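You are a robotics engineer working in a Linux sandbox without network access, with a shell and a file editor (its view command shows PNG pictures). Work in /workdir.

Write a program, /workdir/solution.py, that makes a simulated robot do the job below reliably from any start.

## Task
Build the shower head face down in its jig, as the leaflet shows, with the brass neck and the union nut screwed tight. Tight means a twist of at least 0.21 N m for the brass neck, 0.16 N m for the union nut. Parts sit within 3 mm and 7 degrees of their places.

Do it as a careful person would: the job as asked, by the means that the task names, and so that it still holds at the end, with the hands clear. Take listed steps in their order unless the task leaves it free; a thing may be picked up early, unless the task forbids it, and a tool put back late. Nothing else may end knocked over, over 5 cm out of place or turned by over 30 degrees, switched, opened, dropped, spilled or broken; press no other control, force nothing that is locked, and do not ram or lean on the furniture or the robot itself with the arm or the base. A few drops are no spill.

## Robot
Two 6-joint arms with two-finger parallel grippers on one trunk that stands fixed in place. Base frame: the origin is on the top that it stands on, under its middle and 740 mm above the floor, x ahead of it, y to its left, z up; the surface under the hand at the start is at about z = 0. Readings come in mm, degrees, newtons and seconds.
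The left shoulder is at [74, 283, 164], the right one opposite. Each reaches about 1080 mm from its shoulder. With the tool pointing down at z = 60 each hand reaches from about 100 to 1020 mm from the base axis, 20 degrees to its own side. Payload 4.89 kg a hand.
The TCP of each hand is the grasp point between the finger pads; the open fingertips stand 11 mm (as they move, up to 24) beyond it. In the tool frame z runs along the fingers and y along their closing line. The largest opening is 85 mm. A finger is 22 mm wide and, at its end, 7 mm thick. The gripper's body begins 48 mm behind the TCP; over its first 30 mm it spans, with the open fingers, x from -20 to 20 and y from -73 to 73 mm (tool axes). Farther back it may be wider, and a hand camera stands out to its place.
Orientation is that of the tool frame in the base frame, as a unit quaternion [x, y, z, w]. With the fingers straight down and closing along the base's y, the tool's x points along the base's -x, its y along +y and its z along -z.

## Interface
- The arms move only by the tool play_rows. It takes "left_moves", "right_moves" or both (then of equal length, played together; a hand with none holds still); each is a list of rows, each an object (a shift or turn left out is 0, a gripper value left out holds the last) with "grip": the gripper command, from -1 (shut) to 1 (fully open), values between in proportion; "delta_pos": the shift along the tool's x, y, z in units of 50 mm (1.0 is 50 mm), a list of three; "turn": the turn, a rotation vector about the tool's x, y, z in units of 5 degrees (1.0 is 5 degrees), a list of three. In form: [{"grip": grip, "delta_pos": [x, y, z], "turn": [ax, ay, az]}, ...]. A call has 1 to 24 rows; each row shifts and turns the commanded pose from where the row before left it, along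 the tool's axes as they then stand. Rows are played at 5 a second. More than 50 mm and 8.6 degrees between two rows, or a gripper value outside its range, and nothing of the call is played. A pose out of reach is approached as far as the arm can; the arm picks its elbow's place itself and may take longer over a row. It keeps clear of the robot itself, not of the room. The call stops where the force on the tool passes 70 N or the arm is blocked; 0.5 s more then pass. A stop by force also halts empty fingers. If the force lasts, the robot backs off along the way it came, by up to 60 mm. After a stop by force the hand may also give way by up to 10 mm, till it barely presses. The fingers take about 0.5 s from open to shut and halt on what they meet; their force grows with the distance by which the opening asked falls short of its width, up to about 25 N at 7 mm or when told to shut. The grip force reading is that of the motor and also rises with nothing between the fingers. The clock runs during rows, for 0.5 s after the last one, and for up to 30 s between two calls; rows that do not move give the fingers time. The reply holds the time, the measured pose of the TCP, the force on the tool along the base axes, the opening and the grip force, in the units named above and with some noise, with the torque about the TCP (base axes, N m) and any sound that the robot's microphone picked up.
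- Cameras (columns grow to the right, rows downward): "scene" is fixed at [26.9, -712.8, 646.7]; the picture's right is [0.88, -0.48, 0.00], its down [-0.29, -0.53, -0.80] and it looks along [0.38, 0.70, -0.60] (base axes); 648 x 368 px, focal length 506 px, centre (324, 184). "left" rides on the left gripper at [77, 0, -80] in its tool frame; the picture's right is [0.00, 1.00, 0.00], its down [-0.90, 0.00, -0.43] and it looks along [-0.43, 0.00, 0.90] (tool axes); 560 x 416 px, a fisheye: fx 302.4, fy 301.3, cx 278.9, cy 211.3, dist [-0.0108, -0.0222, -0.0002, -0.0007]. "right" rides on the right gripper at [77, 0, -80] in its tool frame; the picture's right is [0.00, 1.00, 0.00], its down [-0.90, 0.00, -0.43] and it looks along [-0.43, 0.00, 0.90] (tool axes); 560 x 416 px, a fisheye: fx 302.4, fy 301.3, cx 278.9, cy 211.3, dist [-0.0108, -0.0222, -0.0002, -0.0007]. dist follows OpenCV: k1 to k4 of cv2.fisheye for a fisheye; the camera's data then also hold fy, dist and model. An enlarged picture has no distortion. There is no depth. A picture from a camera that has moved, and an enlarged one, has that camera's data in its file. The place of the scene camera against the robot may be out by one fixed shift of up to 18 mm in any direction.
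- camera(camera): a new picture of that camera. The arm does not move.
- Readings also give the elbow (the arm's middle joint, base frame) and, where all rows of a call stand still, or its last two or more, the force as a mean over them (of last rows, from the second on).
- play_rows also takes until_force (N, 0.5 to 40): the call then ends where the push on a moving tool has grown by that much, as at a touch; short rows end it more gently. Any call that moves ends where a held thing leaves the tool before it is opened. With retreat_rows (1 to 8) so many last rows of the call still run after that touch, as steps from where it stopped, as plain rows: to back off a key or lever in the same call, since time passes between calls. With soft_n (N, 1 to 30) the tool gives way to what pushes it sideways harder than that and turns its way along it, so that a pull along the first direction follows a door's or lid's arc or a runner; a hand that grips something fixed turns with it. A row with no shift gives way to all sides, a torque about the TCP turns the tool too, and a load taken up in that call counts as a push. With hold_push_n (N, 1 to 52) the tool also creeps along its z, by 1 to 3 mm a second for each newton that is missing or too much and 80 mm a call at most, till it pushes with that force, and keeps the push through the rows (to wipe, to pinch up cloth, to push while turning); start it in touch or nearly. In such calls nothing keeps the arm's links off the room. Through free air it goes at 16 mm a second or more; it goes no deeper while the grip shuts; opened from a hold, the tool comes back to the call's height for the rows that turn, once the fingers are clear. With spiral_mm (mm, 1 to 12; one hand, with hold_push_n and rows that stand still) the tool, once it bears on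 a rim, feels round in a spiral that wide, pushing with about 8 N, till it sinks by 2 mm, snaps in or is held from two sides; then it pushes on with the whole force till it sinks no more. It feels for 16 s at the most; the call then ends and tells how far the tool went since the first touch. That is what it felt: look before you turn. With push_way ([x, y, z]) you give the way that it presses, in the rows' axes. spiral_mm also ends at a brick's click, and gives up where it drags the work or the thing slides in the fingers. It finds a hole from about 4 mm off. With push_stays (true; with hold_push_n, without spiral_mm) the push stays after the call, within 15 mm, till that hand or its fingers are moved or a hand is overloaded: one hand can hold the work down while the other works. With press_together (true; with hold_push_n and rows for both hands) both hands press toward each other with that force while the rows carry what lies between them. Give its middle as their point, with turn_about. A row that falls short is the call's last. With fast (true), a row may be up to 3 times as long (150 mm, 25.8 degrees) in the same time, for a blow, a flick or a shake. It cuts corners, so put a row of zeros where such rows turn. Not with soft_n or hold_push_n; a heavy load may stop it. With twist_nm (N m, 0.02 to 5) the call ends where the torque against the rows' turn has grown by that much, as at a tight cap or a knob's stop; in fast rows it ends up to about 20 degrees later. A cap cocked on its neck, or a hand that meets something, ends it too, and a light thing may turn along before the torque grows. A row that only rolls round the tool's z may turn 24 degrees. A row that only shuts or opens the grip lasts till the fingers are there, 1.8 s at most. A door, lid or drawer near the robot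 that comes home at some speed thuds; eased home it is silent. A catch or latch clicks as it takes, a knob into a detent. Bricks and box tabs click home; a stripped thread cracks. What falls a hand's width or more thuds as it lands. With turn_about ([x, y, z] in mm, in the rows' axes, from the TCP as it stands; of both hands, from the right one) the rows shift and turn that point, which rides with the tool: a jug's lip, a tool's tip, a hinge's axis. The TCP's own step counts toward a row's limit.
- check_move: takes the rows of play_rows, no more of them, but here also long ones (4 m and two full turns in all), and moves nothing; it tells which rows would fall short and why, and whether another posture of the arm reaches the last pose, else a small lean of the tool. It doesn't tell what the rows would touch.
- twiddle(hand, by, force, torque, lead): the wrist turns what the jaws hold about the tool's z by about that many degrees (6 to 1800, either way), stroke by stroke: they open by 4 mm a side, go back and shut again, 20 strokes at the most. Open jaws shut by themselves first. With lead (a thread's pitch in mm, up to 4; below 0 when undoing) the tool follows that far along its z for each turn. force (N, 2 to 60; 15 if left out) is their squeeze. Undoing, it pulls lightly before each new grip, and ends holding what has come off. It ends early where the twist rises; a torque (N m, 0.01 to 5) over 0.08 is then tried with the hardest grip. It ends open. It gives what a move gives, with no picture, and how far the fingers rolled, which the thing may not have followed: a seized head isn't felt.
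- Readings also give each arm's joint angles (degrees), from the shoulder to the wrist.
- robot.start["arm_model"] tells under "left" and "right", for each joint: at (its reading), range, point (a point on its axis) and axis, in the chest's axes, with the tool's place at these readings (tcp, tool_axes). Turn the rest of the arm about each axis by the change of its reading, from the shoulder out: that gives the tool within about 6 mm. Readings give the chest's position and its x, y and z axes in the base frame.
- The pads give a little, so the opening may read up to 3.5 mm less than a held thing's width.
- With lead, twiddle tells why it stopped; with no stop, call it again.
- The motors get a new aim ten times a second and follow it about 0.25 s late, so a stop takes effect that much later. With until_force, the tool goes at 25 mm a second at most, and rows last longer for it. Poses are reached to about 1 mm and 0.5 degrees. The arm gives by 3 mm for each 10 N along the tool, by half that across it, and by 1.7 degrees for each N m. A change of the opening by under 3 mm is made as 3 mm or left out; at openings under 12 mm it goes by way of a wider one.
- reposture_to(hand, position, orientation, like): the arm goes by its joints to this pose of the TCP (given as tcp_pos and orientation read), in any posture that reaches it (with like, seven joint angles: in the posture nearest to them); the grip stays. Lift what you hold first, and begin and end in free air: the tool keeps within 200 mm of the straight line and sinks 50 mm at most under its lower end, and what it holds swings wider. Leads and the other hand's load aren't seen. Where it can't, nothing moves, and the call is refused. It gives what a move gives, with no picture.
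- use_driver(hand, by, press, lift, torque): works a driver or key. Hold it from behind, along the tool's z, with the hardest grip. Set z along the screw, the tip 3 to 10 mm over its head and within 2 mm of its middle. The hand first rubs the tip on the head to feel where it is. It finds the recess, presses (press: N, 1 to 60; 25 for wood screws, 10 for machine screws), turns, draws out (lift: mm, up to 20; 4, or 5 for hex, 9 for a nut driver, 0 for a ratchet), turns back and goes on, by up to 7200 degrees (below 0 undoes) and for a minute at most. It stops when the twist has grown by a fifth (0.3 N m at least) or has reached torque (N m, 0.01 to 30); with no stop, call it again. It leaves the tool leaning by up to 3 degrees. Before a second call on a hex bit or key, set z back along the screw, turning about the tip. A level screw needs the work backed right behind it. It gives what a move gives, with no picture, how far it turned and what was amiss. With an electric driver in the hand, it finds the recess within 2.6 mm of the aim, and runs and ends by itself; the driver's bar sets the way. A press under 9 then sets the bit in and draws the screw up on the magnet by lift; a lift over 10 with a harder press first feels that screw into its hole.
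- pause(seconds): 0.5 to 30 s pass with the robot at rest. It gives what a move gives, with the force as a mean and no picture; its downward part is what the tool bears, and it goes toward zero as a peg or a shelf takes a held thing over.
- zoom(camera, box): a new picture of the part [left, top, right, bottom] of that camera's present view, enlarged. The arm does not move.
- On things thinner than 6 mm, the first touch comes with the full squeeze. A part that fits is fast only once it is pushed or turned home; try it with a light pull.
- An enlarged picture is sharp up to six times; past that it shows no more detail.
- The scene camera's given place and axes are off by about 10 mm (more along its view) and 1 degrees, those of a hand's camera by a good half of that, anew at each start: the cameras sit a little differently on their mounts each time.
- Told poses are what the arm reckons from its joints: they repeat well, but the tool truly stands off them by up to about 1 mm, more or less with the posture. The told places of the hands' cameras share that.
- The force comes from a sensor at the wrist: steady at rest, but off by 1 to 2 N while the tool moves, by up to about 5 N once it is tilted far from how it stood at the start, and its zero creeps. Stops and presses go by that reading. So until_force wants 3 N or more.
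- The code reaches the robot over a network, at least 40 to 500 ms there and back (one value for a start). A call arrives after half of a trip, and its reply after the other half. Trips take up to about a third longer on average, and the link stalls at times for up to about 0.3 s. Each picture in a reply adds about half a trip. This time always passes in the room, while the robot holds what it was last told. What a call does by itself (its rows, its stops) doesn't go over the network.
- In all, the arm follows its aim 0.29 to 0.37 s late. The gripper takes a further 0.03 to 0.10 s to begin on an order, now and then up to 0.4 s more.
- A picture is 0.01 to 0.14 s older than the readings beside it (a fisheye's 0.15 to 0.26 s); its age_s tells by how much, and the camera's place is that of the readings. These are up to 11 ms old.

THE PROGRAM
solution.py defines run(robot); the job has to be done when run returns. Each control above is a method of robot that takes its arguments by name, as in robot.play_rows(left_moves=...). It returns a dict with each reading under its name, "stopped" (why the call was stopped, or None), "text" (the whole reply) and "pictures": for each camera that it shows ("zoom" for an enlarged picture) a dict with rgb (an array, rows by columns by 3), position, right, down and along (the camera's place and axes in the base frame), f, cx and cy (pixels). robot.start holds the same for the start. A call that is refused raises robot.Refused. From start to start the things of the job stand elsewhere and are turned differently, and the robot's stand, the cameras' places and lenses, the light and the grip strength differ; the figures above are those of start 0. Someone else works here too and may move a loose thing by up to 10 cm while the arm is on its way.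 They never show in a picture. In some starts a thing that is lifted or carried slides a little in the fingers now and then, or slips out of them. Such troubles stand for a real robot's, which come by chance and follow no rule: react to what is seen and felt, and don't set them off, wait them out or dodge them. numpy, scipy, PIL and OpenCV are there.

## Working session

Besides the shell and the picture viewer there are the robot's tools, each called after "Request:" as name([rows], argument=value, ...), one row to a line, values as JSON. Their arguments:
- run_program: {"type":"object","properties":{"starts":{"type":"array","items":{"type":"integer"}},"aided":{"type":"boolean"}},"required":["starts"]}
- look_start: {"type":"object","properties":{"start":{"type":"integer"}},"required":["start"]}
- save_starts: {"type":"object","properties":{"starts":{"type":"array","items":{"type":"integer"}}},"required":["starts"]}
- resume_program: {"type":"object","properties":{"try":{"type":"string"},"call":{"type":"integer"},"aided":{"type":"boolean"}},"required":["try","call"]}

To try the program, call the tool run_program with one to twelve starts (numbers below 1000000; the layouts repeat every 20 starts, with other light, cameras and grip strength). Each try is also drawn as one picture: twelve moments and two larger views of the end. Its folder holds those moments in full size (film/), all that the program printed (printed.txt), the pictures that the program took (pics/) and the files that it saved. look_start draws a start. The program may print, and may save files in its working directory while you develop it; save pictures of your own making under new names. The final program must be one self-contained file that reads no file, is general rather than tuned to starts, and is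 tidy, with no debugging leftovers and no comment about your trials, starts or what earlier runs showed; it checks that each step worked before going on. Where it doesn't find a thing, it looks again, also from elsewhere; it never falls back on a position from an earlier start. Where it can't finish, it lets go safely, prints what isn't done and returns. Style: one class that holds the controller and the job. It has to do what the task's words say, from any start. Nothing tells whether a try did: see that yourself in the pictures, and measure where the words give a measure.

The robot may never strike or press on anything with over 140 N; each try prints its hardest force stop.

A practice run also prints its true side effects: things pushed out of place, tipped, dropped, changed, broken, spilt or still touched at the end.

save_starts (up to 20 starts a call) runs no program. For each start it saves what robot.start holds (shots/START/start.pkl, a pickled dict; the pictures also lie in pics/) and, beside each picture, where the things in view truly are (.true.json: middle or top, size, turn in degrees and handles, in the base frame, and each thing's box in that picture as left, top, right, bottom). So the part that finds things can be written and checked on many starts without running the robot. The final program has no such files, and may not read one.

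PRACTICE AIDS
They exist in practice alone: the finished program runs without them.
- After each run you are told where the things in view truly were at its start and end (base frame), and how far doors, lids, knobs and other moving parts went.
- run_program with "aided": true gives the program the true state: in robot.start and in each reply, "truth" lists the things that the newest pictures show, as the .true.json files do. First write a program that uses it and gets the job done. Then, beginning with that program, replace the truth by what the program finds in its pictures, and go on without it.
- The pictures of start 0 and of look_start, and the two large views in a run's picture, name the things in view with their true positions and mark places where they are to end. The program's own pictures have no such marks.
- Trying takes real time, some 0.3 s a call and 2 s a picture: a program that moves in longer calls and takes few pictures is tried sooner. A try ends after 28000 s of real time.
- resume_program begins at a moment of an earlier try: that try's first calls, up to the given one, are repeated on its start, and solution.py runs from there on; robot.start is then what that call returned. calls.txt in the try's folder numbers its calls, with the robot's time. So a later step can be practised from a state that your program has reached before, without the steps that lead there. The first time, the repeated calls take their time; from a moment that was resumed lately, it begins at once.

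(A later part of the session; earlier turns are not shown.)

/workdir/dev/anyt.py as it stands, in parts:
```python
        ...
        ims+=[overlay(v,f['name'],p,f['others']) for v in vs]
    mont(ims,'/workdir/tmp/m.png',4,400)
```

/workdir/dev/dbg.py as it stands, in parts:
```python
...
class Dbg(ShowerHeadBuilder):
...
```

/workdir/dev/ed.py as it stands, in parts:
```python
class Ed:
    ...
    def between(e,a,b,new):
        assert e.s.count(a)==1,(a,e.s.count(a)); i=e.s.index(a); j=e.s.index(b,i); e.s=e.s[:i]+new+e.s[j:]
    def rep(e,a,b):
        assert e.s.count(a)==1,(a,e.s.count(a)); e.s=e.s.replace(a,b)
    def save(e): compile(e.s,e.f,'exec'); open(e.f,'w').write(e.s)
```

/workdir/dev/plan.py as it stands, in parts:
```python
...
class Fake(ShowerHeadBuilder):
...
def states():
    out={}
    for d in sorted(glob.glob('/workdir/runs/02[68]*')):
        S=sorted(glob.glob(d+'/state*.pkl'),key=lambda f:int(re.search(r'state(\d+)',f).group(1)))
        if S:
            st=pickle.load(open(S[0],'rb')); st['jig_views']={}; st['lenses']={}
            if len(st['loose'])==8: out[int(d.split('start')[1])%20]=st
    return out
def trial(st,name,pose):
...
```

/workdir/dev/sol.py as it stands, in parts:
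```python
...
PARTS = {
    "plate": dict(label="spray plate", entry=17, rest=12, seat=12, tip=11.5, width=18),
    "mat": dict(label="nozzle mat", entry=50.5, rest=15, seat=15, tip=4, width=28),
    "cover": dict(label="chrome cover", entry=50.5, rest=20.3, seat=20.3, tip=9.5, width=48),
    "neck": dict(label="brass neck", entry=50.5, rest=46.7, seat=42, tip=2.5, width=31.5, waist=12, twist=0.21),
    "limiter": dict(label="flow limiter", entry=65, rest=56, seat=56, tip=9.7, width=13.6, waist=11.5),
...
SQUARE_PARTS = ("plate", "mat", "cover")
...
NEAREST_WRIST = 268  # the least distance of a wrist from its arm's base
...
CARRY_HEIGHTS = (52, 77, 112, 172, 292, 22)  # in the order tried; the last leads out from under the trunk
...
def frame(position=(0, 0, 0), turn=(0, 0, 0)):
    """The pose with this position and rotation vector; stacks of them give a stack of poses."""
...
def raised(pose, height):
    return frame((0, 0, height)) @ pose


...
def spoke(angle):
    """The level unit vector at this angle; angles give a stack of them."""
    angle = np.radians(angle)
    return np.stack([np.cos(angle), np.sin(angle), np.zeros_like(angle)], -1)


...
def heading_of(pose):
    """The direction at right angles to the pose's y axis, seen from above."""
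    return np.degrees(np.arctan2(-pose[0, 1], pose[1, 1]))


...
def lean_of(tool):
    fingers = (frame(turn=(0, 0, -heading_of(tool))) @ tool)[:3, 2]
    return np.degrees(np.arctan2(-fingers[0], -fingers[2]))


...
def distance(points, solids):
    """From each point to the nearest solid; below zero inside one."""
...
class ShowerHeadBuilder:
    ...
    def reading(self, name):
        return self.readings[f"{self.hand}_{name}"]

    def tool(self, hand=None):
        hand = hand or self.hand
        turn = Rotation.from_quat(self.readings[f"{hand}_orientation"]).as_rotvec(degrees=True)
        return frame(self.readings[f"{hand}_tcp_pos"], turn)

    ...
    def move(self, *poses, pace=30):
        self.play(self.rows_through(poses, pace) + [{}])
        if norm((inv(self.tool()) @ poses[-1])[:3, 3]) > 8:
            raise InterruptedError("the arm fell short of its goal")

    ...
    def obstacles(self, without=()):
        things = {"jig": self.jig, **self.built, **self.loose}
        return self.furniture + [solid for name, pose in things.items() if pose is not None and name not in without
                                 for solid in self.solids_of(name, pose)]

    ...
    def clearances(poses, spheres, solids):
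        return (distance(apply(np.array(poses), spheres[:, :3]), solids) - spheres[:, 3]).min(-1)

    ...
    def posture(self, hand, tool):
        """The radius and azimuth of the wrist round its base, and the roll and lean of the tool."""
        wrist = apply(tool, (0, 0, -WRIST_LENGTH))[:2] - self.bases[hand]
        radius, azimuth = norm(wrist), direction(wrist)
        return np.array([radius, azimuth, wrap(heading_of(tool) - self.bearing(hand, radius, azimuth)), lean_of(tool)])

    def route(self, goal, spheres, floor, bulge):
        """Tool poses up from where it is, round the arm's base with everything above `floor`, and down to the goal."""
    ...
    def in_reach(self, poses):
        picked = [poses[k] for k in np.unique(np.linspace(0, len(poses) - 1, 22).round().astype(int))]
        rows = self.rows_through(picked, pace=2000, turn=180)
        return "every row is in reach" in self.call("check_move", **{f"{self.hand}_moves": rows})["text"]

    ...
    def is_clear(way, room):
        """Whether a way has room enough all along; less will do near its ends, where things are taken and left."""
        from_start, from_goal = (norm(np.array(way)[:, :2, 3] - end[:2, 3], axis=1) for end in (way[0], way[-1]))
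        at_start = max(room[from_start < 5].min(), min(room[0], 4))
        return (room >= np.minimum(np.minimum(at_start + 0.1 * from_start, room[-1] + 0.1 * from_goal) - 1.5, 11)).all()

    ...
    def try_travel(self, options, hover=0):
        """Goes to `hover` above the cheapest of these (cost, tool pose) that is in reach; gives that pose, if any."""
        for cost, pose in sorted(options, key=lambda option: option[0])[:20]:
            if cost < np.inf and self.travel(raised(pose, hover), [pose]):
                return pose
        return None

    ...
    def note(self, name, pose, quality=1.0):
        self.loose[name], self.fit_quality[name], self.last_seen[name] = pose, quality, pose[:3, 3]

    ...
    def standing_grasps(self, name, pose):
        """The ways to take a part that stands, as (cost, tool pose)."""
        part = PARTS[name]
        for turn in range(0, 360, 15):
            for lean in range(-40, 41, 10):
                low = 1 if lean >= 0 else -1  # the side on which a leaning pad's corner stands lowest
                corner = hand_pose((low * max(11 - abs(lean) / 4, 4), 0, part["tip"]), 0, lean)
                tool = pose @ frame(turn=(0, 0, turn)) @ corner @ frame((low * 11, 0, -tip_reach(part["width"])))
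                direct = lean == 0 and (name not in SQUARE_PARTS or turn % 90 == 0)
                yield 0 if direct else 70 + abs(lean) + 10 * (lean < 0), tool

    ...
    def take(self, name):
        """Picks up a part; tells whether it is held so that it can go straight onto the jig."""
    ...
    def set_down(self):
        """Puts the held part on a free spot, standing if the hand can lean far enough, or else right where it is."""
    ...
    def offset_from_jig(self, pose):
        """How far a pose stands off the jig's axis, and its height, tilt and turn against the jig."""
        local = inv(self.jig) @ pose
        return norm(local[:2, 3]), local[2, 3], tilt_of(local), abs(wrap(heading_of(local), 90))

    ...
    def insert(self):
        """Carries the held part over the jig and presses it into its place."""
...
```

```bash
cd /workdir; cat dev/plan.py; cat tmp/c.py; cat dev/ed.py; cat dev/mk.sh; cat dev/dbg.py
```

```text
# offline planner stress test with a kinematic stand-in for the robot and perfect sight
import sys,glob,pickle,re,os,time; sys.path.insert(0,'/workdir/dev')
from sol import *
np.set_printoptions(suppress=True, precision=0)
class Fake(ShowerHeadBuilder):
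    def __init__(s,st):
        s.__dict__.update(pickle.loads(pickle.dumps(st))); s.sections={}; s.log=[]; s.low=99
    def call(s,control,**kw):
        if control=='check_move': return {'text':'every row is in reach'}
        if control=='play_rows':
            T=s.tool()
            for r in kw[f'{s.hand}_moves']:
                T=T@frame(np.array(r.get('delta_pos',(0,0,0)))*50,np.array(r.get('turn',(0,0,0)))*5)
                if 'grip' in r: s.readings[f'{s.hand}_width']=PARTS[s.name]['width'] if r['grip']==-1 else 42.5*(r['grip']+1)
                if 'delta_pos' in r: s.low=min(s.low,s.clearances([T],s.spheres(s.reading('width')),s.furniture)[0])
            s.readings[f'{s.hand}_tcp_pos']=T[:3,3]; s.readings[f'{s.hand}_orientation']=Rotation.from_matrix(T[:3,:3]).as_quat()
        return {'stopped':None}
    def zoom(s,p): return None
    def locate(s,name,views,expected,*a,**k): return expected,1
    def measure_hold(s): return True
    def let_go(s): s.put=s.tool()@s.held[1]; super().let_go()
    def examine(s,name,point,rivals=()):
        s.grip(85)
        for turns in (range(0, 360, 30), (-90, -60, 60, 90)):
            try: s.go_above(point,160 if name in SQUARE_PARTS else 130,heading_of(s.tool())+np.array(turns))
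            except InterruptedError: s.log.append('noview')
        p=raised(s.put,4)
        if tilt_of(p)<20: p=frame(p[:3,3]*(1,1,0),(0,0,heading_of(p)))
        else: p=lying(name,apply(p,(0,0,10)),direction(p[:3,2]))
        s.note(name,p)
    def line_up(s,goal): raise StopIteration
    def see_jig(s,*a): return s.jig
def lying(name,at,head):
    p=frame(turn=(0,0,head))@frame(turn=(0,dict(neck=103,limiter=90,ball=95,nut=90,strainer=112)[name],0))@frame((0,0,-extent(name)[1]/2))
    return frame((*at[:2],-apply(p,Fake.hull_of(name))[:,2].min()))@p
def states():
    out={}
    for d in sorted(glob.glob('/workdir/runs/02[68]*')):
        S=sorted(glob.glob(d+'/state*.pkl'),key=lambda f:int(re.search(r'state(\d+)',f).group(1)))
        if S:
            st=pickle.load(open(S[0],'rb')); st['jig_views']={}; st['lenses']={}
            if len(st['loose'])==8: out[int(d.split('start')[1])%20]=st
    return out
def trial(st,name,pose):
    b=Fake(st); b.name=name
    for n in PARTS:
        if n==name: break
        b.loose.pop(n); b.built[n]=raised(b.jig,PARTS[n]['seat'])
    b.loose.pop(name)
    if distance(apply(pose,b.hull_of(name)),b.obstacles()).min()<GAP: return None
    b.note(name,pose)
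    for k in range(5):
        try:
            if b.take(name): b.insert()
            else: b.set_down()
        except StopIteration: return 'ok',k,b.low,b.log
        except InterruptedError as e: return str(e),k,b.low,b.log
    return 'loop',5,b.low,b.log
GAP=8
if __name__=='__main__':
    rng=np.random.default_rng(int(sys.argv[1])); mode=sys.argv[2]; ST=states(); t0=time.time(); n=0; tally={}
    while time.time()-t0<float(sys.argv[3]):
        lay=rng.choice(list(ST)); st=ST[lay]; name=rng.choice(list(PARTS)[3 if mode=='lie' else 0:])
        at=st['loose'][name][:3,3]+spoke(rng.uniform(0,360))*rng.uniform(0,100)
        if at[0]<-30: continue
        pose=lying(name,at,rng.uniform(0,360)) if mode=='lie' else frame(at,(0,0,rng.uniform(0,90)))
        r=trial(st,str(name),pose)
        if r is None: continue
        tally[r[:2]]=tally.get(r[:2],0)+1
        if r[0]!='ok' or r[2]<1 or r[3]: print(lay,name,at[:2],'h%.0f'%(direction(pose[:3,2]) if mode=='lie' else heading_of(pose)),r[0],r[1],'low%.1f'%r[2],*r[3],flush=True)
    print(len(ST),tally)
import sys; sys.path.insert(0,'/workdir/dev')
from plan import *
import plan
ST=states(); plan.GAP=0
for lay,name,at,h in ((6,'strainer',(91,15),25),(18,'neck',(28,-193),77),(9,'nut',(107,-22),56),(18,'neck',(9,-216),25),(15,'neck',(92,-45),48),(2,'ball',(72,47),20)):
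    take=Fake.take; L=[]
    def t(s,n):
        r=take(s,n); L.append(f"{s.hand[0]} lean{lean_of(s.tool()):.0f} head{heading_of(s.tool()):.0f} at{s.tool()[:2,3]}"); return r
    Fake.take=t; print(lay,name,at,trial(ST[lay],name,frame((*at,0),(0,0,h))),L[:3]); Fake.take=take
class Ed:
    def __init__(e,f='/workdir/dev/sol.py'): e.f=f; e.s=open(f).read()
    def between(e,a,b,new):
        assert e.s.count(a)==1,(a,e.s.count(a)); i=e.s.index(a); j=e.s.index(b,i); e.s=e.s[:i]+new+e.s[j:]
    def rep(e,a,b):
        assert e.s.count(a)==1,(a,e.s.count(a)); e.s=e.s.replace(a,b)
    def save(e): compile(e.s,e.f,'exec'); open(e.f,'w').write(e.s)
#!/bin/sh
cd /workdir
if [ "$1" = final ]; then cp dev/sol.py solution.py; else cat dev/sol.py dev/dbg.py "$@" > solution.py; fi
python3 -m py_compile solution.py


# ======== development logging (not part of the final program)
import pickle, time, traceback
np.set_printoptions(suppress=True, precision=1, linewidth=220)
def P6(p): return f"{p[:3,3]} h{heading_of(p):.1f} t{tilt_of(p):.1f}"
class Dbg(ShowerHeadBuilder):
    depth = 0; npic = 0; ncall = 0; states = {}; fits = []; truth = {}; quiet = False
    def log(s, *a): print(f"[{s.readings['t']:6.1f}]" + '  ' * s.depth, *a, file=LOG, flush=True)
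    def call(s, control, **kw):
        r = super().call(control, **kw); s.ncall += 1
        for t in r.get('truth') or []: s.truth[t['name']] = t
        if control in ('camera', 'zoom'): s.npic += 1
        heard = [l for l in r['text'].split('\n') if 'heard' in l]
        if control == 'check_move':
            if 'every row is in reach' not in r['text']: s.log('CHECK', r['text'][:200].replace('\n', ' '))
        elif control in ('play_rows', 'twiddle') and (r.get('stopped') or heard or len(kw) > 1):
            o = {k: v for k, v in kw.items() if 'moves' not in k and k != 'hand'}
            part = P6(s.tool() @ s.held[1]) if s.held else f'tcp{s.tool()[:3,3]}'
            s.log(control, o, part, 'F', s.reading('contact_force'), 'M', s.reading('moment'), 'w', s.reading('width'), (r.get('stopped') or '')[:110], *heard)
        return r
    def view_of(s, pic):
        v = super().view_of(pic); v['n'] = s.npic; return v
    def locate(s, name, views, expected, spans, spread, others=(), axes=None):
        t0 = time.time()
        p, q = super().locate(name, views, expected, spans, spread, others, axes)
        s.fits.append(dict(name=name, views=[{k: v for k, v in w.items() if isinstance(k, str) and k not in ('rgb', 'smooth')} for w in views], expected=expected, spans=spans, spread=spread, others=list(others), axes=axes, pose=p, q=q, quiet=s.quiet))
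        if not s.quiet:
            t = s.truth.get(PARTS[name]['label']) if name in PARTS else None
            s.log(f"fit#{len(s.fits)-1} {name} q{q:.2f}", P6(p), 'd', p[:3, 3] - expected[:3, 3], f"TRUE {t['centre']} z{t['foot_top_z']} y{t['yaw']} t{t['tilt']}" if t else '')
        return p, q
    def identify(s, *a, **k):
        n = len(s.fits); s.quiet = True
        try: super().identify(*a, **k)
        finally: s.quiet = False
        best = {}
        for i, f in enumerate(s.fits[n:]):
            if f['q'] > best.get(f['name'], (-1,))[0]: best[f['name']] = (f['q'], n + i)
        rank = sorted(best.items(), key=lambda kv: -kv[1][0])
        if rank: s.log(f"id#{rank[0][1][1]}", P6(s.fits[rank[0][1][1]]['pose']), ' '.join(f"{k}:{v[0]:.2f}" for k, v in rank))
    def locate_anyhow(s, name, views, middle, others):
        t0 = time.process_time(); p, q = super().locate_anyhow(name, views, middle, others)
        s.fits.append(dict(name=name, views=[{k: v for k, v in w.items() if isinstance(k, str) and k not in ('rgb', 'smooth')} for w in views], middle=middle, others=list(others), pose=p, q=q))
        t = s.truth.get(PARTS[name]['label'])
        s.log(f"any#{len(s.fits)-1} {name} q{q:.2f} mid{apply(p, (0, 0, extent(name)[1] / 2))} t{tilt_of(p):.0f} at{middle} {time.process_time()-t0:.0f}s", f"TRUE {t['centre']} t{t['tilt']}" if t else '')
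        return p, q
    def snapshot(s):
        import copy
        st = {k: v for k, v in s.__dict__.items() if k not in ('robot', 'sections', 'readings', 'lenses', 'depth', 'quiet') and not callable(v)}
        st['lenses'] = {h: {k: (v[..., :1].astype(np.uint8) if k == 'rgb' else v) for k, v in l.items() if isinstance(k, str) and k != 'smooth'} for h, l in s.lenses.items()}
        st['jig_views'] = {n: (h, [dict(v, rgb=v['rgb'].astype(np.uint8)) for v in vs]) for n, (h, vs) in s.jig_views.items() if n >= len(s.built) - 1}
        st['readings'] = {k: v for k, v in s.readings.items() if k != 'pictures'}
        pickle.dump(st, open(f'state{s.ncall}.pkl', 'wb')); s.log('state', s.ncall)
    def advance(s, name):
        s.snapshot(); return super().advance(name)
RESUME = None
def _wrap(n, show):
    def f(s, *a, **k):
        s.log(n, s.hand, *[x for x in a if isinstance(x, str)]); s.depth += 1
        try:
            r = getattr(super(Dbg, s), n)(*a, **k)
            if show: s.log('->', show(s, r))
            return r
        except InterruptedError as e:
            if not hasattr(e, 'seen'): e.seen = 1; s.log('!!', e)
            raise
        finally: s.depth -= 1
    setattr(Dbg, n, f)
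_loose = lambda s, r: ' '.join(f"{n}({p[0,3]:.0f},{p[1,3]:.0f} t{tilt_of(p):.0f} q{s.fit_quality[n]:.2f})" for n, p in s.loose.items())
_held = lambda s, r: f"w{s.reading('width')} held {as_step(hand_pose((0,0,0)) @ s.held[1])} lean{lean_of(s.tool()):.0f} head{heading_of(s.tool()):.0f}"
for _n, _show in dict(find_furniture=lambda s, r: P6(s.jig) + ' ' + ' '.join(str(f[0][:2, 3]) for f in s.furniture[-4:]), calibrate=lambda s, r: f"{as_step(s.mounts[s.hand])} {P6(s.jig)}", survey=_loose, search=_loose, examine=None, check_top=None, choose_grasp=lambda s, r: f"lean{lean_of(s.tool()):.0f} head{heading_of(s.tool()):.0f} w{s.reading('width')}", changes_at_jig=lambda s, r: ' '.join(map(str, r)),
                      take=_held, set_down=None, insert=None, inspect=None, screw=None, measure_twist=lambda s, r: f"{r:.3f}", recover=None).items(): _wrap(_n, _show)
def run(robot):
    global LOG
    LOG = open('log.txt', 'w')
    t0 = time.time()
    if RESUME:
        b = Dbg.__new__(Dbg); b.__dict__.update(pickle.load(open(f'/workdir/runs/{RESUME[0]}/state{RESUME[1]}.pkl', 'rb'))); b.robot = robot; b.sections = {}; b.npic = 0
        b.jig_views = {n: (h, [dict(v, rgb=v['rgb'].astype(np.float32)) for v in vs]) for n, (h, vs) in b.jig_views.items()}
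    else: b = Dbg(robot)
    try: MAIN(b)
    except Exception: traceback.print_exc(file=LOG); LOG.flush(); raise
    finally:
        pickle.dump(b.fits, open('fits.pkl', 'wb')); b.log('end', f'real {time.time()-t0:.0f}s cpu {time.process_time():.0f}s pics {b.npic}')
_build = Dbg.build
def _b(s):
    try: _build(s)
    except Exception: traceback.print_exc(file=LOG); raise
Dbg.build = _b
def MAIN(b): b.run()
```

```bash
cd /workdir; time python3 tmp/c.py; cat > tmp/d.py <<'E'
import sys; sys.path.insert(0,'/workdir/dev')
from plan import *
import plan
np.set_printoptions(suppress=True, precision=0,linewidth=200)
ST=states(); plan.GAP=0
st=ST[2]; name='ball'
b=Fake(st); b.name=name
for n in PARTS:
    if n==name: break
    b.loose.pop(n); b.built[n]=raised(b.jig,PARTS[n]['seat'])
b.note(name,frame((72,47,0)))
print(b.jig[:3,3],{n:p[:2,3] for n,p in b.loose.items()},b.bases)
print(b.take(name), b.hand, b.tool()[:3,3], heading_of(b.tool()), lean_of(b.tool()), b.posture(b.hand,b.tool()))
orig=Fake.travel; cnt=[0]
def tr(s,goal,then=()):
    cnt[0]+=1
    if cnt[0]<4:
        spheres, solids = s.spheres(s.reading("width")), s.obstacles()
        print('goal',goal[:3,3],heading_of(goal),s.posture(s.hand,goal))
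        for floor in (52,22):
            for bulge in (0,60,130):
                way=s.route(goal,spheres,floor,bulge); print(floor,bulge,s.clearances(way,spheres,solids))
    return orig(s,goal,then)
Fake.travel=tr
b.set_down()
E
python3 tmp/d.py
```

```text
6 strainer (91, 15) ('neither hand can get at it', 0, 99, []) []
18 neck (28, -193) ('loop', 5, np.float64(11.486486130460992), []) ['r lean20 head62 at[  30. -190.]', 'r lean20 head15 at[128. -15.]', 'r lean20 head15 at[128. -15.]']
9 nut (107, -22) ('ok', 1, np.float64(6.773643256579708), []) ['r lean20 head-4 at[111. -22.]', 'r lean-0 head135 at[148. -16.]']
18 neck (9, -216) ('loop', 5, np.float64(14.468952039776545), []) ['r lean20 head85 at[   9. -212.]', 'r lean20 head15 at[128. -15.]', 'r lean20 head15 at[128. -15.]']
15 neck (92, -45) ('ok', 1, np.float64(7.170243151643481), []) ['r lean30 head-42 at[ 97. -49.]', 'r lean-0 head90 at[124. -64.]']
2 ball (72, 47) ('loop', 5, np.float64(6.1920650906404955), []) ['l lean-20 head-100 at[73. 51.]', 'l lean-20 head-100 at[73. 51.]', 'l lean-20 head-100 at[73. 51.]']
[180.  51.   0.] {'nut': array([ 269., -256.]), 'strainer': array([ 193., -261.]), 'ball': array([72., 47.])} {'left': array([ 60., 420.]), 'right': array([  60., -420.])}
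False left [72. 51. 63.] -90.00000000000003 -20.000000000000014 [286. -88. -31. -20.]
goal [312.  82.  73.] -30.00000000000003 [347. -59.   5. -20.]
52 0 [ 10.   7.   4.  -1.   3.  10.  -6. -10.  -2.  17.  32.  38.  51.  68.  67.  59.]
52 60 [ 10.   7.   4. -12.  -8.   6.  20.  31.  32.  31.  30.  34.  39.  48.  58.  68.  67.  59.]
52 130 [ 10.   7.   4. -16. -17.  -8.   5.  19.  32.  50.  63.  65.  63.  58.  51.  47.  46.  51.  57.  62.  65.  68.  67.  59.]
22 0 [ 10.  10.   4.  -1.  -2. -15. -11. -11.   5.  13.  20.  39.  59.  59.]
22 60 [ 10.  10.  -9. -17. -13.   2.   5.   5.   5.   3.   7.  21.  35.  47.  59.  59.]
22 130 [ 10.  10. -13. -22. -16. -13.  -1.  16.  35.  42.  43.  44.  45.  37.  31.  30.  36.  46.  52.  56.  59.  59.]
goal [316.  80. 142.] -30.000000000000043 [426. -53.   4.  -0.]
52 0 [ 65.  82.  98. 108. 108. 108. 108. 109. 108. 108.]
52 60 [ 65.  82.  98. 108. 105.  99.  94.  90.  87.  87.  88.  91.  95. 101. 108. 108.]
52 130 [ 65.  82.  98. 108. 103.  95.  88.  81.  68.  55.  45.  39.  36.  37.  42.  50.  63.  74.  81.  89.  98. 108. 108.]
22 0 [ 65.  82.  98. 108. 108. 108. 108. 109. 108. 108.]
22 60 [ 65.  82.  98. 108. 105.  99.  94.  90.  87.  87.  88.  91.  95. 101. 108. 108.]
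22 130 [ 65.  82.  98. 108. 103.  95.  88.  81.  68.  55.  45.  39.  36.  37.  42.  50.  63.  74.  81.  89.  98. 108. 108.]
goal [316.  80. 142.] -90.00000000000006 [426. -53. -56.  -0.]
52 0 [108. 108. 105. 103. 101.  99.  98.  97.  96.  96.  97.  96.  96.]
52 60 [108. 108.  97.  87.  80.  75.  72.  73.  76.  82.  89.  96.  96.]
52 130 [108. 108.  93.  80.  67.  51.  34.  23.  19.  22.  31.  47.  62.  73.  84.  96.  96.]
22 0 [108. 108. 105. 103. 101.  99.  98.  97.  96.  96.  97.  96.  96.]
22 60 [108. 108.  97.  87.  80.  75.  72.  73.  76.  82.  89.  96.  96.]
22 130 [108. 108.  93.  80.  67.  51.  34.  23.  19.  22.  31.  47.  62.  73.  84.  96.  96.]
real	1m40.180s
user	1m37.121s
sys	0m0.092s
```

```bash
cd /workdir; cp dev/sol.py dev/sol_v5.py; cat > tmp/e.py <<'E'
import sys; sys.path.insert(0,'/workdir/dev')
from ed import Ed
e=Ed()
e.rep('''    def route(self, goal, spheres, floor, bulge):
        """Tool poses up from where it is, round the arm's base with everything above `floor`, and down to the goal."""
        start = self.tool()
''','''    def route(self, start, goal, spheres, floor, bulge):
        """Tool poses up from the start, round the arm's base with everything above `floor`, and down to the goal."""
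''')
e.between('''    def travel(self, goal, then=()):''','''    def try_travel(''','''    def ways_out(self, spheres, solids):
        """Gives first legs for a way: none at all, and then the straight one that leads to the most room."""
        yield [self.tool()]
        lines = [spoke(angle) * np.cos(slope) + (0, 0, np.sin(slope))
                 for angle in range(0, 360, 30) for slope in np.radians((0, 25, 50, 70))]
        legs = [frame(np.outer(range(0, 106, 15), line)) @ self.tool() for line in lines]
        rated = [(self.clearances(leg, spheres, solids), leg) for leg in legs
                 if self.posture(self.hand, leg[-1])[0] > NEAREST_WRIST]
        if rated:
            yield list(max(rated, key=lambda rating: 5 * rating[0].min() + rating[0][-1])[1])

    def travel(self, goal, then=()):
        """Takes a low, clear way to a goal from which the poses `then` are in reach; False if there is none."""
        spheres, solids, refused = self.spheres(self.reading("width")), self.obstacles(), 0
        for *first_leg, start in self.ways_out(spheres, solids):
            for floor, bulge in product(CARRY_HEIGHTS, (0, -60, 60, -130, 130)):
                way = first_leg + self.route(start, goal, spheres, floor, bulge)
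                if not self.is_clear(way, self.clearances(way, spheres, solids)):
                    continue
                if self.in_reach(way + list(then)):
                    self.move(*way[1:])
                    return True
                refused += 1
                if refused == 3:
                    return False
        return False

''')
e.rep('from itertools import chain','from itertools import chain, product')
e.rep('''        costs = norm(spots - here, axis=1) / 10 + np.maximum(60 - room, 0)
''','''        overhead = distance(spots + (0, 0, 90), self.furniture)
        away = norm((spots - here)[:, :2], axis=1)
        costs = away / 10 + 30 * (away < 40) + np.maximum(60 - room, 0) + np.maximum(110 - overhead, 0)
''')
e.save()
E
python3 tmp/e.py; time python3 tmp/c.py
```

```text
6 strainer (91, 15) ('neither hand can get at it', 0, 99, []) []
18 neck (28, -193) ('ok', 1, np.float64(67.2667721331216), []) ['r lean20 head62 at[  30. -190.]', 'r lean-0 head0 at[ 340. -280.]']
9 nut (107, -22) ('ok', 1, np.float64(6.773643256579708), []) ['r lean20 head-4 at[111. -22.]', 'r lean-0 head45 at[ 172. -112.]']
18 neck (9, -216) ('ok', 1, np.float64(46.71457759244683), []) ['r lean20 head85 at[   9. -212.]', 'r lean-0 head-0 at[ 340. -280.]']
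15 neck (92, -45) ('ok', 1, np.float64(8.689953824073744), []) ['r lean30 head-42 at[ 97. -49.]', 'r lean-0 head45 at[ 172. -112.]']
2 ball (72, 47) ('ok', 1, np.float64(6.474842889552553), []) ['l lean-20 head-100 at[73. 51.]', 'l lean-0 head-30 at[316.  80.]']
real	0m7.590s
user	0m7.591s
sys	0m0.050s
```

```bash
cd /workdir; (python3 dev/plan.py 11 up 540 > tmp/p_up.txt 2>&1 &) ; python3 dev/plan.py 12 lie 540 > tmp/p_lie.txt 2>&1; sleep 15; cat tmp/p_up.txt; echo; cat tmp/p_lie.txt
```

```text
2 ball [ 72. -20.] h73 neither hand can get at it 0 low99.0
9 limiter [93. -7.] h37 neither hand can get at it 0 low99.0
2 ball [70. 36.] h65 neither hand can get at it 0 low99.0
20 {('ok', 0): 961, ('ok', 1): 285, ('neither hand can get at it', 0): 3}

2 ball [68. 56.] h150 ok 2 low0.4
20 {('ok', 1): 351, ('ok', 2): 152}
```

```bash
cd /workdir; cp dev/sol.py tmp/sol_keep.py; sed -i 's/for lean in range(-40, 41, 10):/for lean in range(-40, 61, 10):/' dev/sol.py; cat > tmp/c2.py <<'E'
import sys; sys.path.insert(0,'/workdir/dev')
from plan import *
import plan
ST=states(); plan.GAP=0
for lay,name,at,h in ((6,'strainer',(91,15),25),(2,'ball',(72,-20),73),(9,'limiter',(93,-7),37),(2,'ball',(70,36),65)):
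    take=Fake.take; L=[]
    def t(s,n):
        r=take(s,n); L.append(f"{s.hand[0]} lean{lean_of(s.tool()):.0f} head{heading_of(s.tool()):.0f} at{s.tool()[:2,3]}"); return r
    Fake.take=t; print(lay,name,at,'jig',ST[lay]['jig'][:2,3],'orig',ST[lay]['loose'][name][:2,3],trial(ST[lay],name,frame((*at,0),(0,0,h))),L[:3]); Fake.take=take
E
time python3 tmp/c2.py
```

```text
6 strainer (91, 15) jig [280.  50.] orig [100.  68.] ('neither hand can get at it', 0, 99, []) []
2 ball (72, -20) jig [180.  51.] orig [75. 48.] ('neither hand can get at it', 0, 99, []) []
9 limiter (93, -7) jig [330. -51.] orig [143. -17.] ('ok', 1, np.float64(1.95344433128533), []) ['r lean60 head7 at[113.  -5.]', 'r lean-0 head60 at[196. -16.]']
2 ball (70, 36) jig [180.  51.] orig [75. 48.] ('neither hand can get at it', 0, 99, []) []
real	0m3.802s
user	0m3.880s
sys	0m0.083s
```

```bash
cd /workdir; cat > tmp/c3.py <<'E'
import sys; sys.path.insert(0,'/workdir/dev')
from plan import *
ST=states()
import cv2
img=np.full((900,1400,3),255,np.uint8)
def P(x,y): return int(700-y*1.1),int(800-x*1.1)
cv2.circle(img,P(0,0),58,(0,0,0),1); cv2.rectangle(img,P(86,30),P(-140,-30),(0,0,0),1)
for b in (420,-420): cv2.circle(img,P(60,b),84,(0,0,0),1)
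for l,st in sorted(ST.items()):
    for n,p in st['loose'].items():
        x,y=p[:2,3]
        cv2.circle(img,P(x,y),5,(255,0,0) if n in SQUARE_PARTS else (0,0,255),-1); cv2.putText(img,f'{l}{n[0]}',P(x,y-5),0,0.4,(0,0,0))
        if np.hypot(x,y)<190: print(l,n,p[:2,3],'r%.0f'%np.hypot(x,y),'jig',st['jig'][:2,3])
    cv2.circle(img,P(*st['jig'][:2,3]),5,(0,160,0),-1);cv2.putText(img,f'{l}',P(*st['jig'][:2,3]-(0,5)),0,0.5,(0,120,0))
cv2.imwrite('tmp/m.png',img)
E
python3 tmp/c3.py
```

```text
0 nut [148.  14.] r149 jig [330.  -0.]
1 plate [159.  76.] r177 jig [330.  -1.]
2 ball [75. 48.] r89 jig [180.  51.]
2 plate [ 50. 180.] r187 jig [180.  51.]
6 nut [158.   8.] r158 jig [280.  50.]
6 ball [167.  76.] r183 jig [280.  50.]
6 strainer [100.  68.] r121 jig [280.  50.]
7 ball [170. -73.] r185 jig [330. -50.]
8 nut [ 148. -118.] r189 jig [280. -99.]
9 limiter [143. -17.] r144 jig [330. -51.]
9 nut [ 83. -99.] r129 jig [330. -51.]
11 mat [160.  -8.] r161 jig [330. -49.]
12 plate [142. -49.] r150 jig [ 330. -100.]
14 plate [141.  32.] r144 jig [331.   0.]
15 neck [162. -87.] r184 jig [ 331. -100.]
15 plate [137.  13.] r138 jig [ 331. -100.]
18 plate [175.  51.] r183 jig [ 280. -100.]
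18 neck [  28. -145.] r148 jig [ 280. -100.]
19 plate [ 146. -118.] r188 jig [ 330. -100.]
```

View /workdir/tmp/m.png

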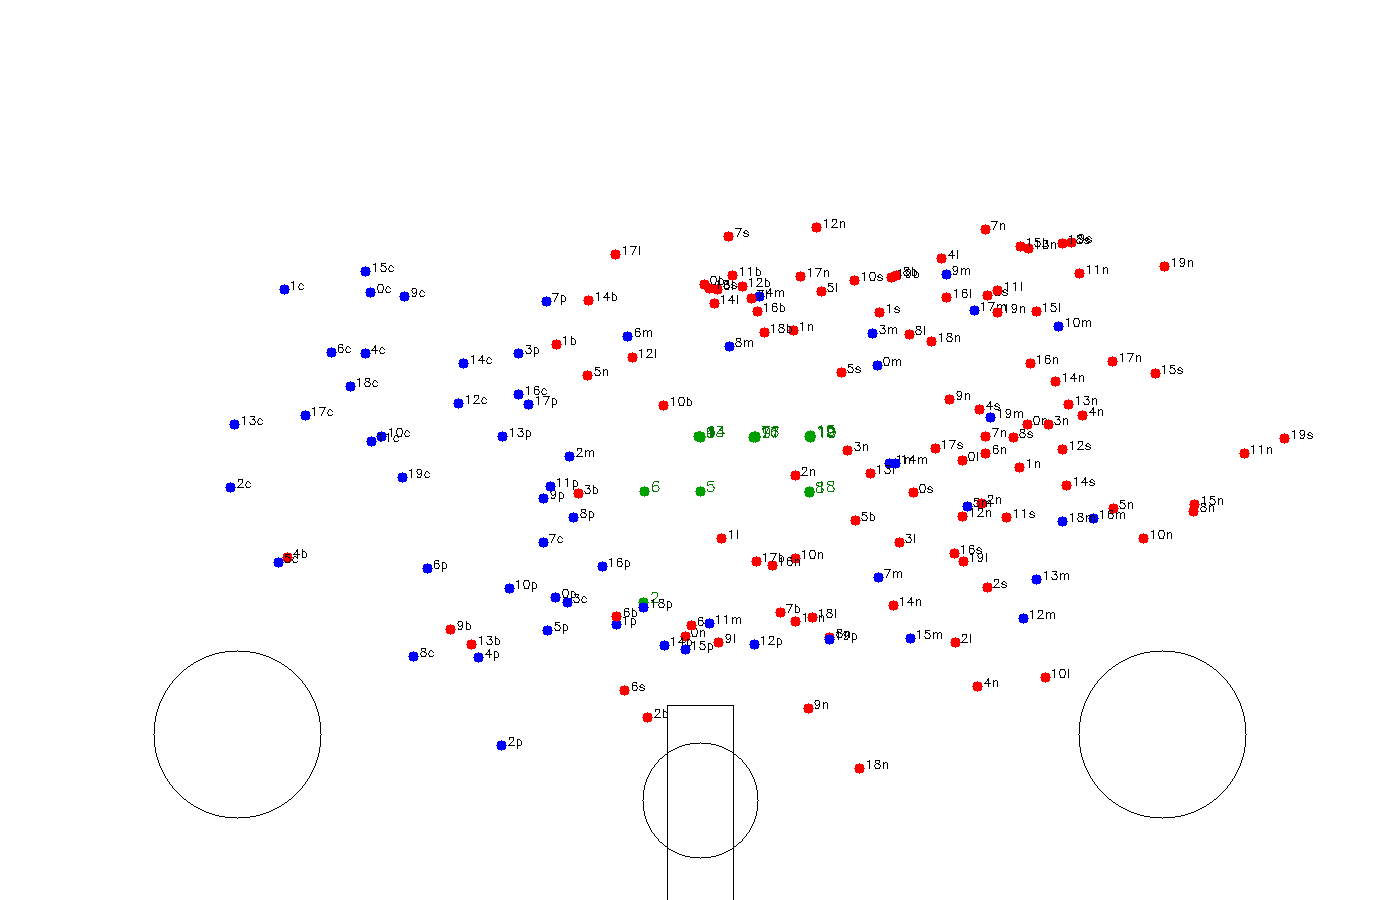

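```bash
cd /workdir; cat > tmp/c4.py <<'E'
import sys; sys.path.insert(0,'/workdir/dev')
from plan import *
import plan
ST=states(); plan.GAP=0
lay=int(sys.argv[1]); st=ST[lay]
for name in sys.argv[2:]:
    print(lay,name,st['jig'][:2,3])
    for x in range(120,-41,-10):
        row=''
        for y in range(0,131,10):
            if np.hypot(x,y)<75: row+='  '; continue
            s2=dict(st); s2['loose']={n:(p if np.hypot(*p[:2,3])>200 else frame((500,0,0))) for n,p in st['loose'].items()}
            r=trial(s2,name,frame((x,y,0)))
            row+=' '+('?' if r is None else 'X' if r[0]!='ok' else str(r[1]))
        print('%4d'%x,row,flush=True)
E
(python3 tmp/c4.py 10 ball nut > tmp/o1.txt &); time python3 tmp/c4.py 10 neck limiter; sleep 5; cat tmp/o1.txt
```

```text
10 neck [ 330. -101.]
 120  1 1 1 1 1 0 0 0 0 0 0 0 0 0
 110  1 1 1 1 1 1 0 0 0 0 0 0 0 0
 100  1 1 1 1 1 1 1 0 0 0 0 0 0 0
  90  1 1 1 1 1 1 1 1 0 0 0 0 0 0
  80  1 1 1 1 1 1 1 1 0 0 0 0 0 0
  70        1 1 1 1 1 0 0 0 0 0 0
  60            1 1 1 0 0 0 0 0 0
  50              1 1 0 0 0 0 0 0
  40                1 1 0 0 0 0 0
  30                1 1 0 0 0 0 0
  20                  1 0 0 0 0 0
  10                  1 0 0 0 0 0
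   0                  1 0 0 0 0 0
 -10                  1 0 0 0 0 0
 -20                  1 0 0 0 0 0
 -30                1 1 1 0 0 0 0
 -40                1 1 0 0 0 0 0
10 limiter [ 330. -101.]
 120  0 0 0 0 0 0 0 0 0 0 0 0 0 0
 110  1 1 1 1 1 0 0 0 0 0 0 0 0 0
 100  1 1 1 1 1 1 0 0 0 0 0 0 0 0
  90  1 1 1 1 1 1 0 0 0 0 0 0 0 0
  80  X X 1 1 1 1 0 0 0 0 0 0 0 0
  70        X 1 1 0 0 0 0 0 0 0 0
  60            1 1 0 0 0 0 0 0 0
  50              1 1 0 0 0 0 0 0
  40                1 0 0 0 0 0 0
  30                1 1 0 0 0 0 0
  20                  1 0 0 0 0 0
  10                  1 0 0 0 0 0
   0                  1 0 0 0 0 0
 -10                  1 0 0 0 0 0
 -20                  1 0 0 0 0 0
 -30                1 1 0 0 0 0 0
 -40                1 1 0 0 0 0 0
10 ball [ 330. -101.]
 120  0 0 0 0 0 0 0 0 0 0 0 0 0 0
 110  0 0 0 0 0 0 0 0 0 0 0 0 0 0
 100  1 1 1 1 1 0 0 0 0 0 0 0 0 0
  90  X X 1 1 1 1 0 0 0 0 0 0 0 0
  80  X X X 1 1 1 0 0 0 0 0 0 0 0
  70        X 1 1 0 0 0 0 0 0 0 0
  60            1 1 0 0 0 0 0 0 0
  50              1 1 0 0 0 0 0 0
  40                1 0 0 0 0 0 0
  30                1 0 0 0 0 0 0
  20                  1 0 0 0 0 0
  10                  1 0 0 0 0 0
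   0                  1 0 0 0 0 0
 -10                  1 0 0 0 0 0
 -20                  1 0 0 0 0 0
 -30                1 1 0 0 0 0 0
 -40                1 1 0 0 0 0 0
10 nut [ 330. -101.]
 120  1 1 1 1 1 0 0 0 0 0 0 0 0 0
 110  1 1 1 1 1 1 0 0 0 0 0 0 0 0
 100  1 1 1 1 1 1 1 0 0 0 0 0 0 0
  90  1 1 1 1 1 1 1 0 0 0 0 0 0 0
  80  1 1 1 1 1 1 1 1 0 0 0 0 0 0
  70        1 1 1 1 1 0 0 0 0 0 0
  60            1 1 1 0 0 0 0 0 0
  50              1 1 0 0 0 0 0 0
  40                1 1 0 0 0 0 0
  30                1 1 0 0 0 0 0
  20                  1 0 0 0 0 0
  10                  1 0 0 0 0 0
   0                  1 0 0 0 0 0
 -10                  1 0 0 0 0 0
 -20                  1 0 0 0 0 0
 -30                1 1 1 0 0 0 0
 -40                1 1 0 0 0 0 0
real	4m52.657s
user	4m49.785s
sys	0m0.078s
```

```bash
cd /workdir; cat > dev/m5.py <<'E'

_sg = Dbg.standing_grasps
DONE = set()
def sg(s, name, pose):
    force = name not in DONE and s.offset_from_jig(pose)[0] > 85
    DONE.add(name)
    for c, t in _sg(s, name, pose):
        l = lean_of(t)
        yield (c if (not force or l > (55 if len(DONE) % 2 else 45)) else c + 1000), t
Dbg.standing_grasps = sg
E
dev/mk.sh dev/m5.py; grep -n "range(-40, 61" dev/sol.py; awk 'length>120' dev/sol.py
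```

```text
956:            for lean in range(-40, 61, 10):
969:                for lean in range(-40, 61, 10)]
```

Request:
run_program(starts=[5,10], aided=true)

```text
start 5: the program ran to its end; ended at 1063 s after 591 calls; force stops 0; side effects: none; picture: runs/029_start5/film.png
truly, at the start (base frame, mm): spray plate middle [154.0, 137.0, 19.0], turned 99.0 degrees; nozzle mat middle [268.0, -244.0, 7.0], turned 64.0 degrees; chrome cover middle [215.0, 382.0, 11.0], turned 69.0 degrees; flow limiter middle [463.0, -110.0, 9.0], turned -138.0 degrees; swivel ball middle [255.0, -142.0, 17.0], turned 37.0 degrees; inlet strainer middle [390.0, -129.0, 10.0], turned -41.0 degrees; brass neck middle [386.0, 102.0, 12.0], turned -77.0 degrees; union nut middle [267.0, -377.0, 13.0], turned 124.0 degrees; shower head leaflet middle [603.0, -34.0, 133.0], turned -86.0 degrees
truly, at the end (base frame, mm): spray plate middle [280.0, 0.0, 31.0], turned 89.0 degrees; chrome cover middle [280.0, 1.0, 31.0], turned -1.0 degrees; flow limiter middle [280.0, 0.0, 64.0], turned -164.0 degrees; swivel ball middle [281.0, 0.0, 81.0], turned 58.0 degrees; inlet strainer middle [280.0, 0.0, 101.0], turned -28.0 degrees; brass neck middle [280.0, 0.0, 53.0], turned -144.0 degrees; union nut middle [280.0, 0.0, 70.0], turned -150.0 degrees
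The shower head is built.

start 10: the program ran to its end; ended at 651 s after 402 calls; force stops 0; side effects: none; picture: runs/029_start10/film.png
truly, at the start (base frame, mm): spray plate middle [193.0, 173.0, 19.0], turned -91.0 degrees; nozzle mat middle [429.0, -326.0, 7.0], turned 110.0 degrees; chrome cover middle [332.0, 289.0, 11.0], turned 35.0 degrees; swivel ball middle [358.0, 32.0, 17.0], turned -16.0 degrees; inlet strainer middle [472.0, -141.0, 10.0], turned -96.0 degrees; brass neck middle [219.0, -87.0, 12.0], turned 179.0 degrees; union nut middle [237.0, -403.0, 13.0], turned -48.0 degrees; shower head leaflet middle [664.0, -2.0, 133.0], turned -88.0 degrees
truly, at the end (base frame, mm): spray plate middle [330.0, -100.0, 31.0], turned -91.0 degrees; chrome cover middle [330.0, -100.0, 31.0], turned 2.0 degrees; flow limiter middle [111.0, -314.0, 9.0], turned -126.0 degrees; swivel ball middle [358.0, 32.0, 17.0], turned -16.0 degrees; inlet strainer middle [472.0, -141.0, 10.0], turned -96.0 degrees; brass neck middle [330.0, -100.0, 54.0], turned 114.0 degrees; union nut middle [237.0, -403.0, 13.0], turned -48.0 degrees
At the flow limiter: the arm fell short of its goal.
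At the flow limiter: the arm fell short of its goal.
At the flow limiter: the arm fell short of its goal.
At the flow limiter: the arm fell short of its goal.
At the flow limiter: the arm fell short of its goal.
At the flow limiter: the arm fell short of its goal.
At the flow limiter: the arm fell short of its goal.
At the flow limiter: the arm fell short of its goal.
At the flow limiter: the arm fell short of its goal.
At the flow limiter: the arm fell short of its goal.
At the flow limiter: the arm fell short of its goal.
At the flow limiter: the arm fell short of its goal.
At the flow limiter: the arm fell short of its goal.
At the flow limiter: the arm fell short of its goal.
At the flow limiter: the arm fell short of its goal.
At the flow limiter: the arm fell short of its goal.
At the flow limiter: the arm fell short of its goal.
At the flow limiter: the arm fell short of its goal.
At the flow limiter: the arm fell short of its goal.
At the flow limiter: the arm fell short of its goal.
At the flow limiter: the arm fell short of its goal.
Stopped, as too many tries went wrong. Not in place: flow limiter, swivel ball, union nut, inlet strainer.
While clearing the hand: the arm fell short of its goal.
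While clearing the hand: the hand found no clear way.
```

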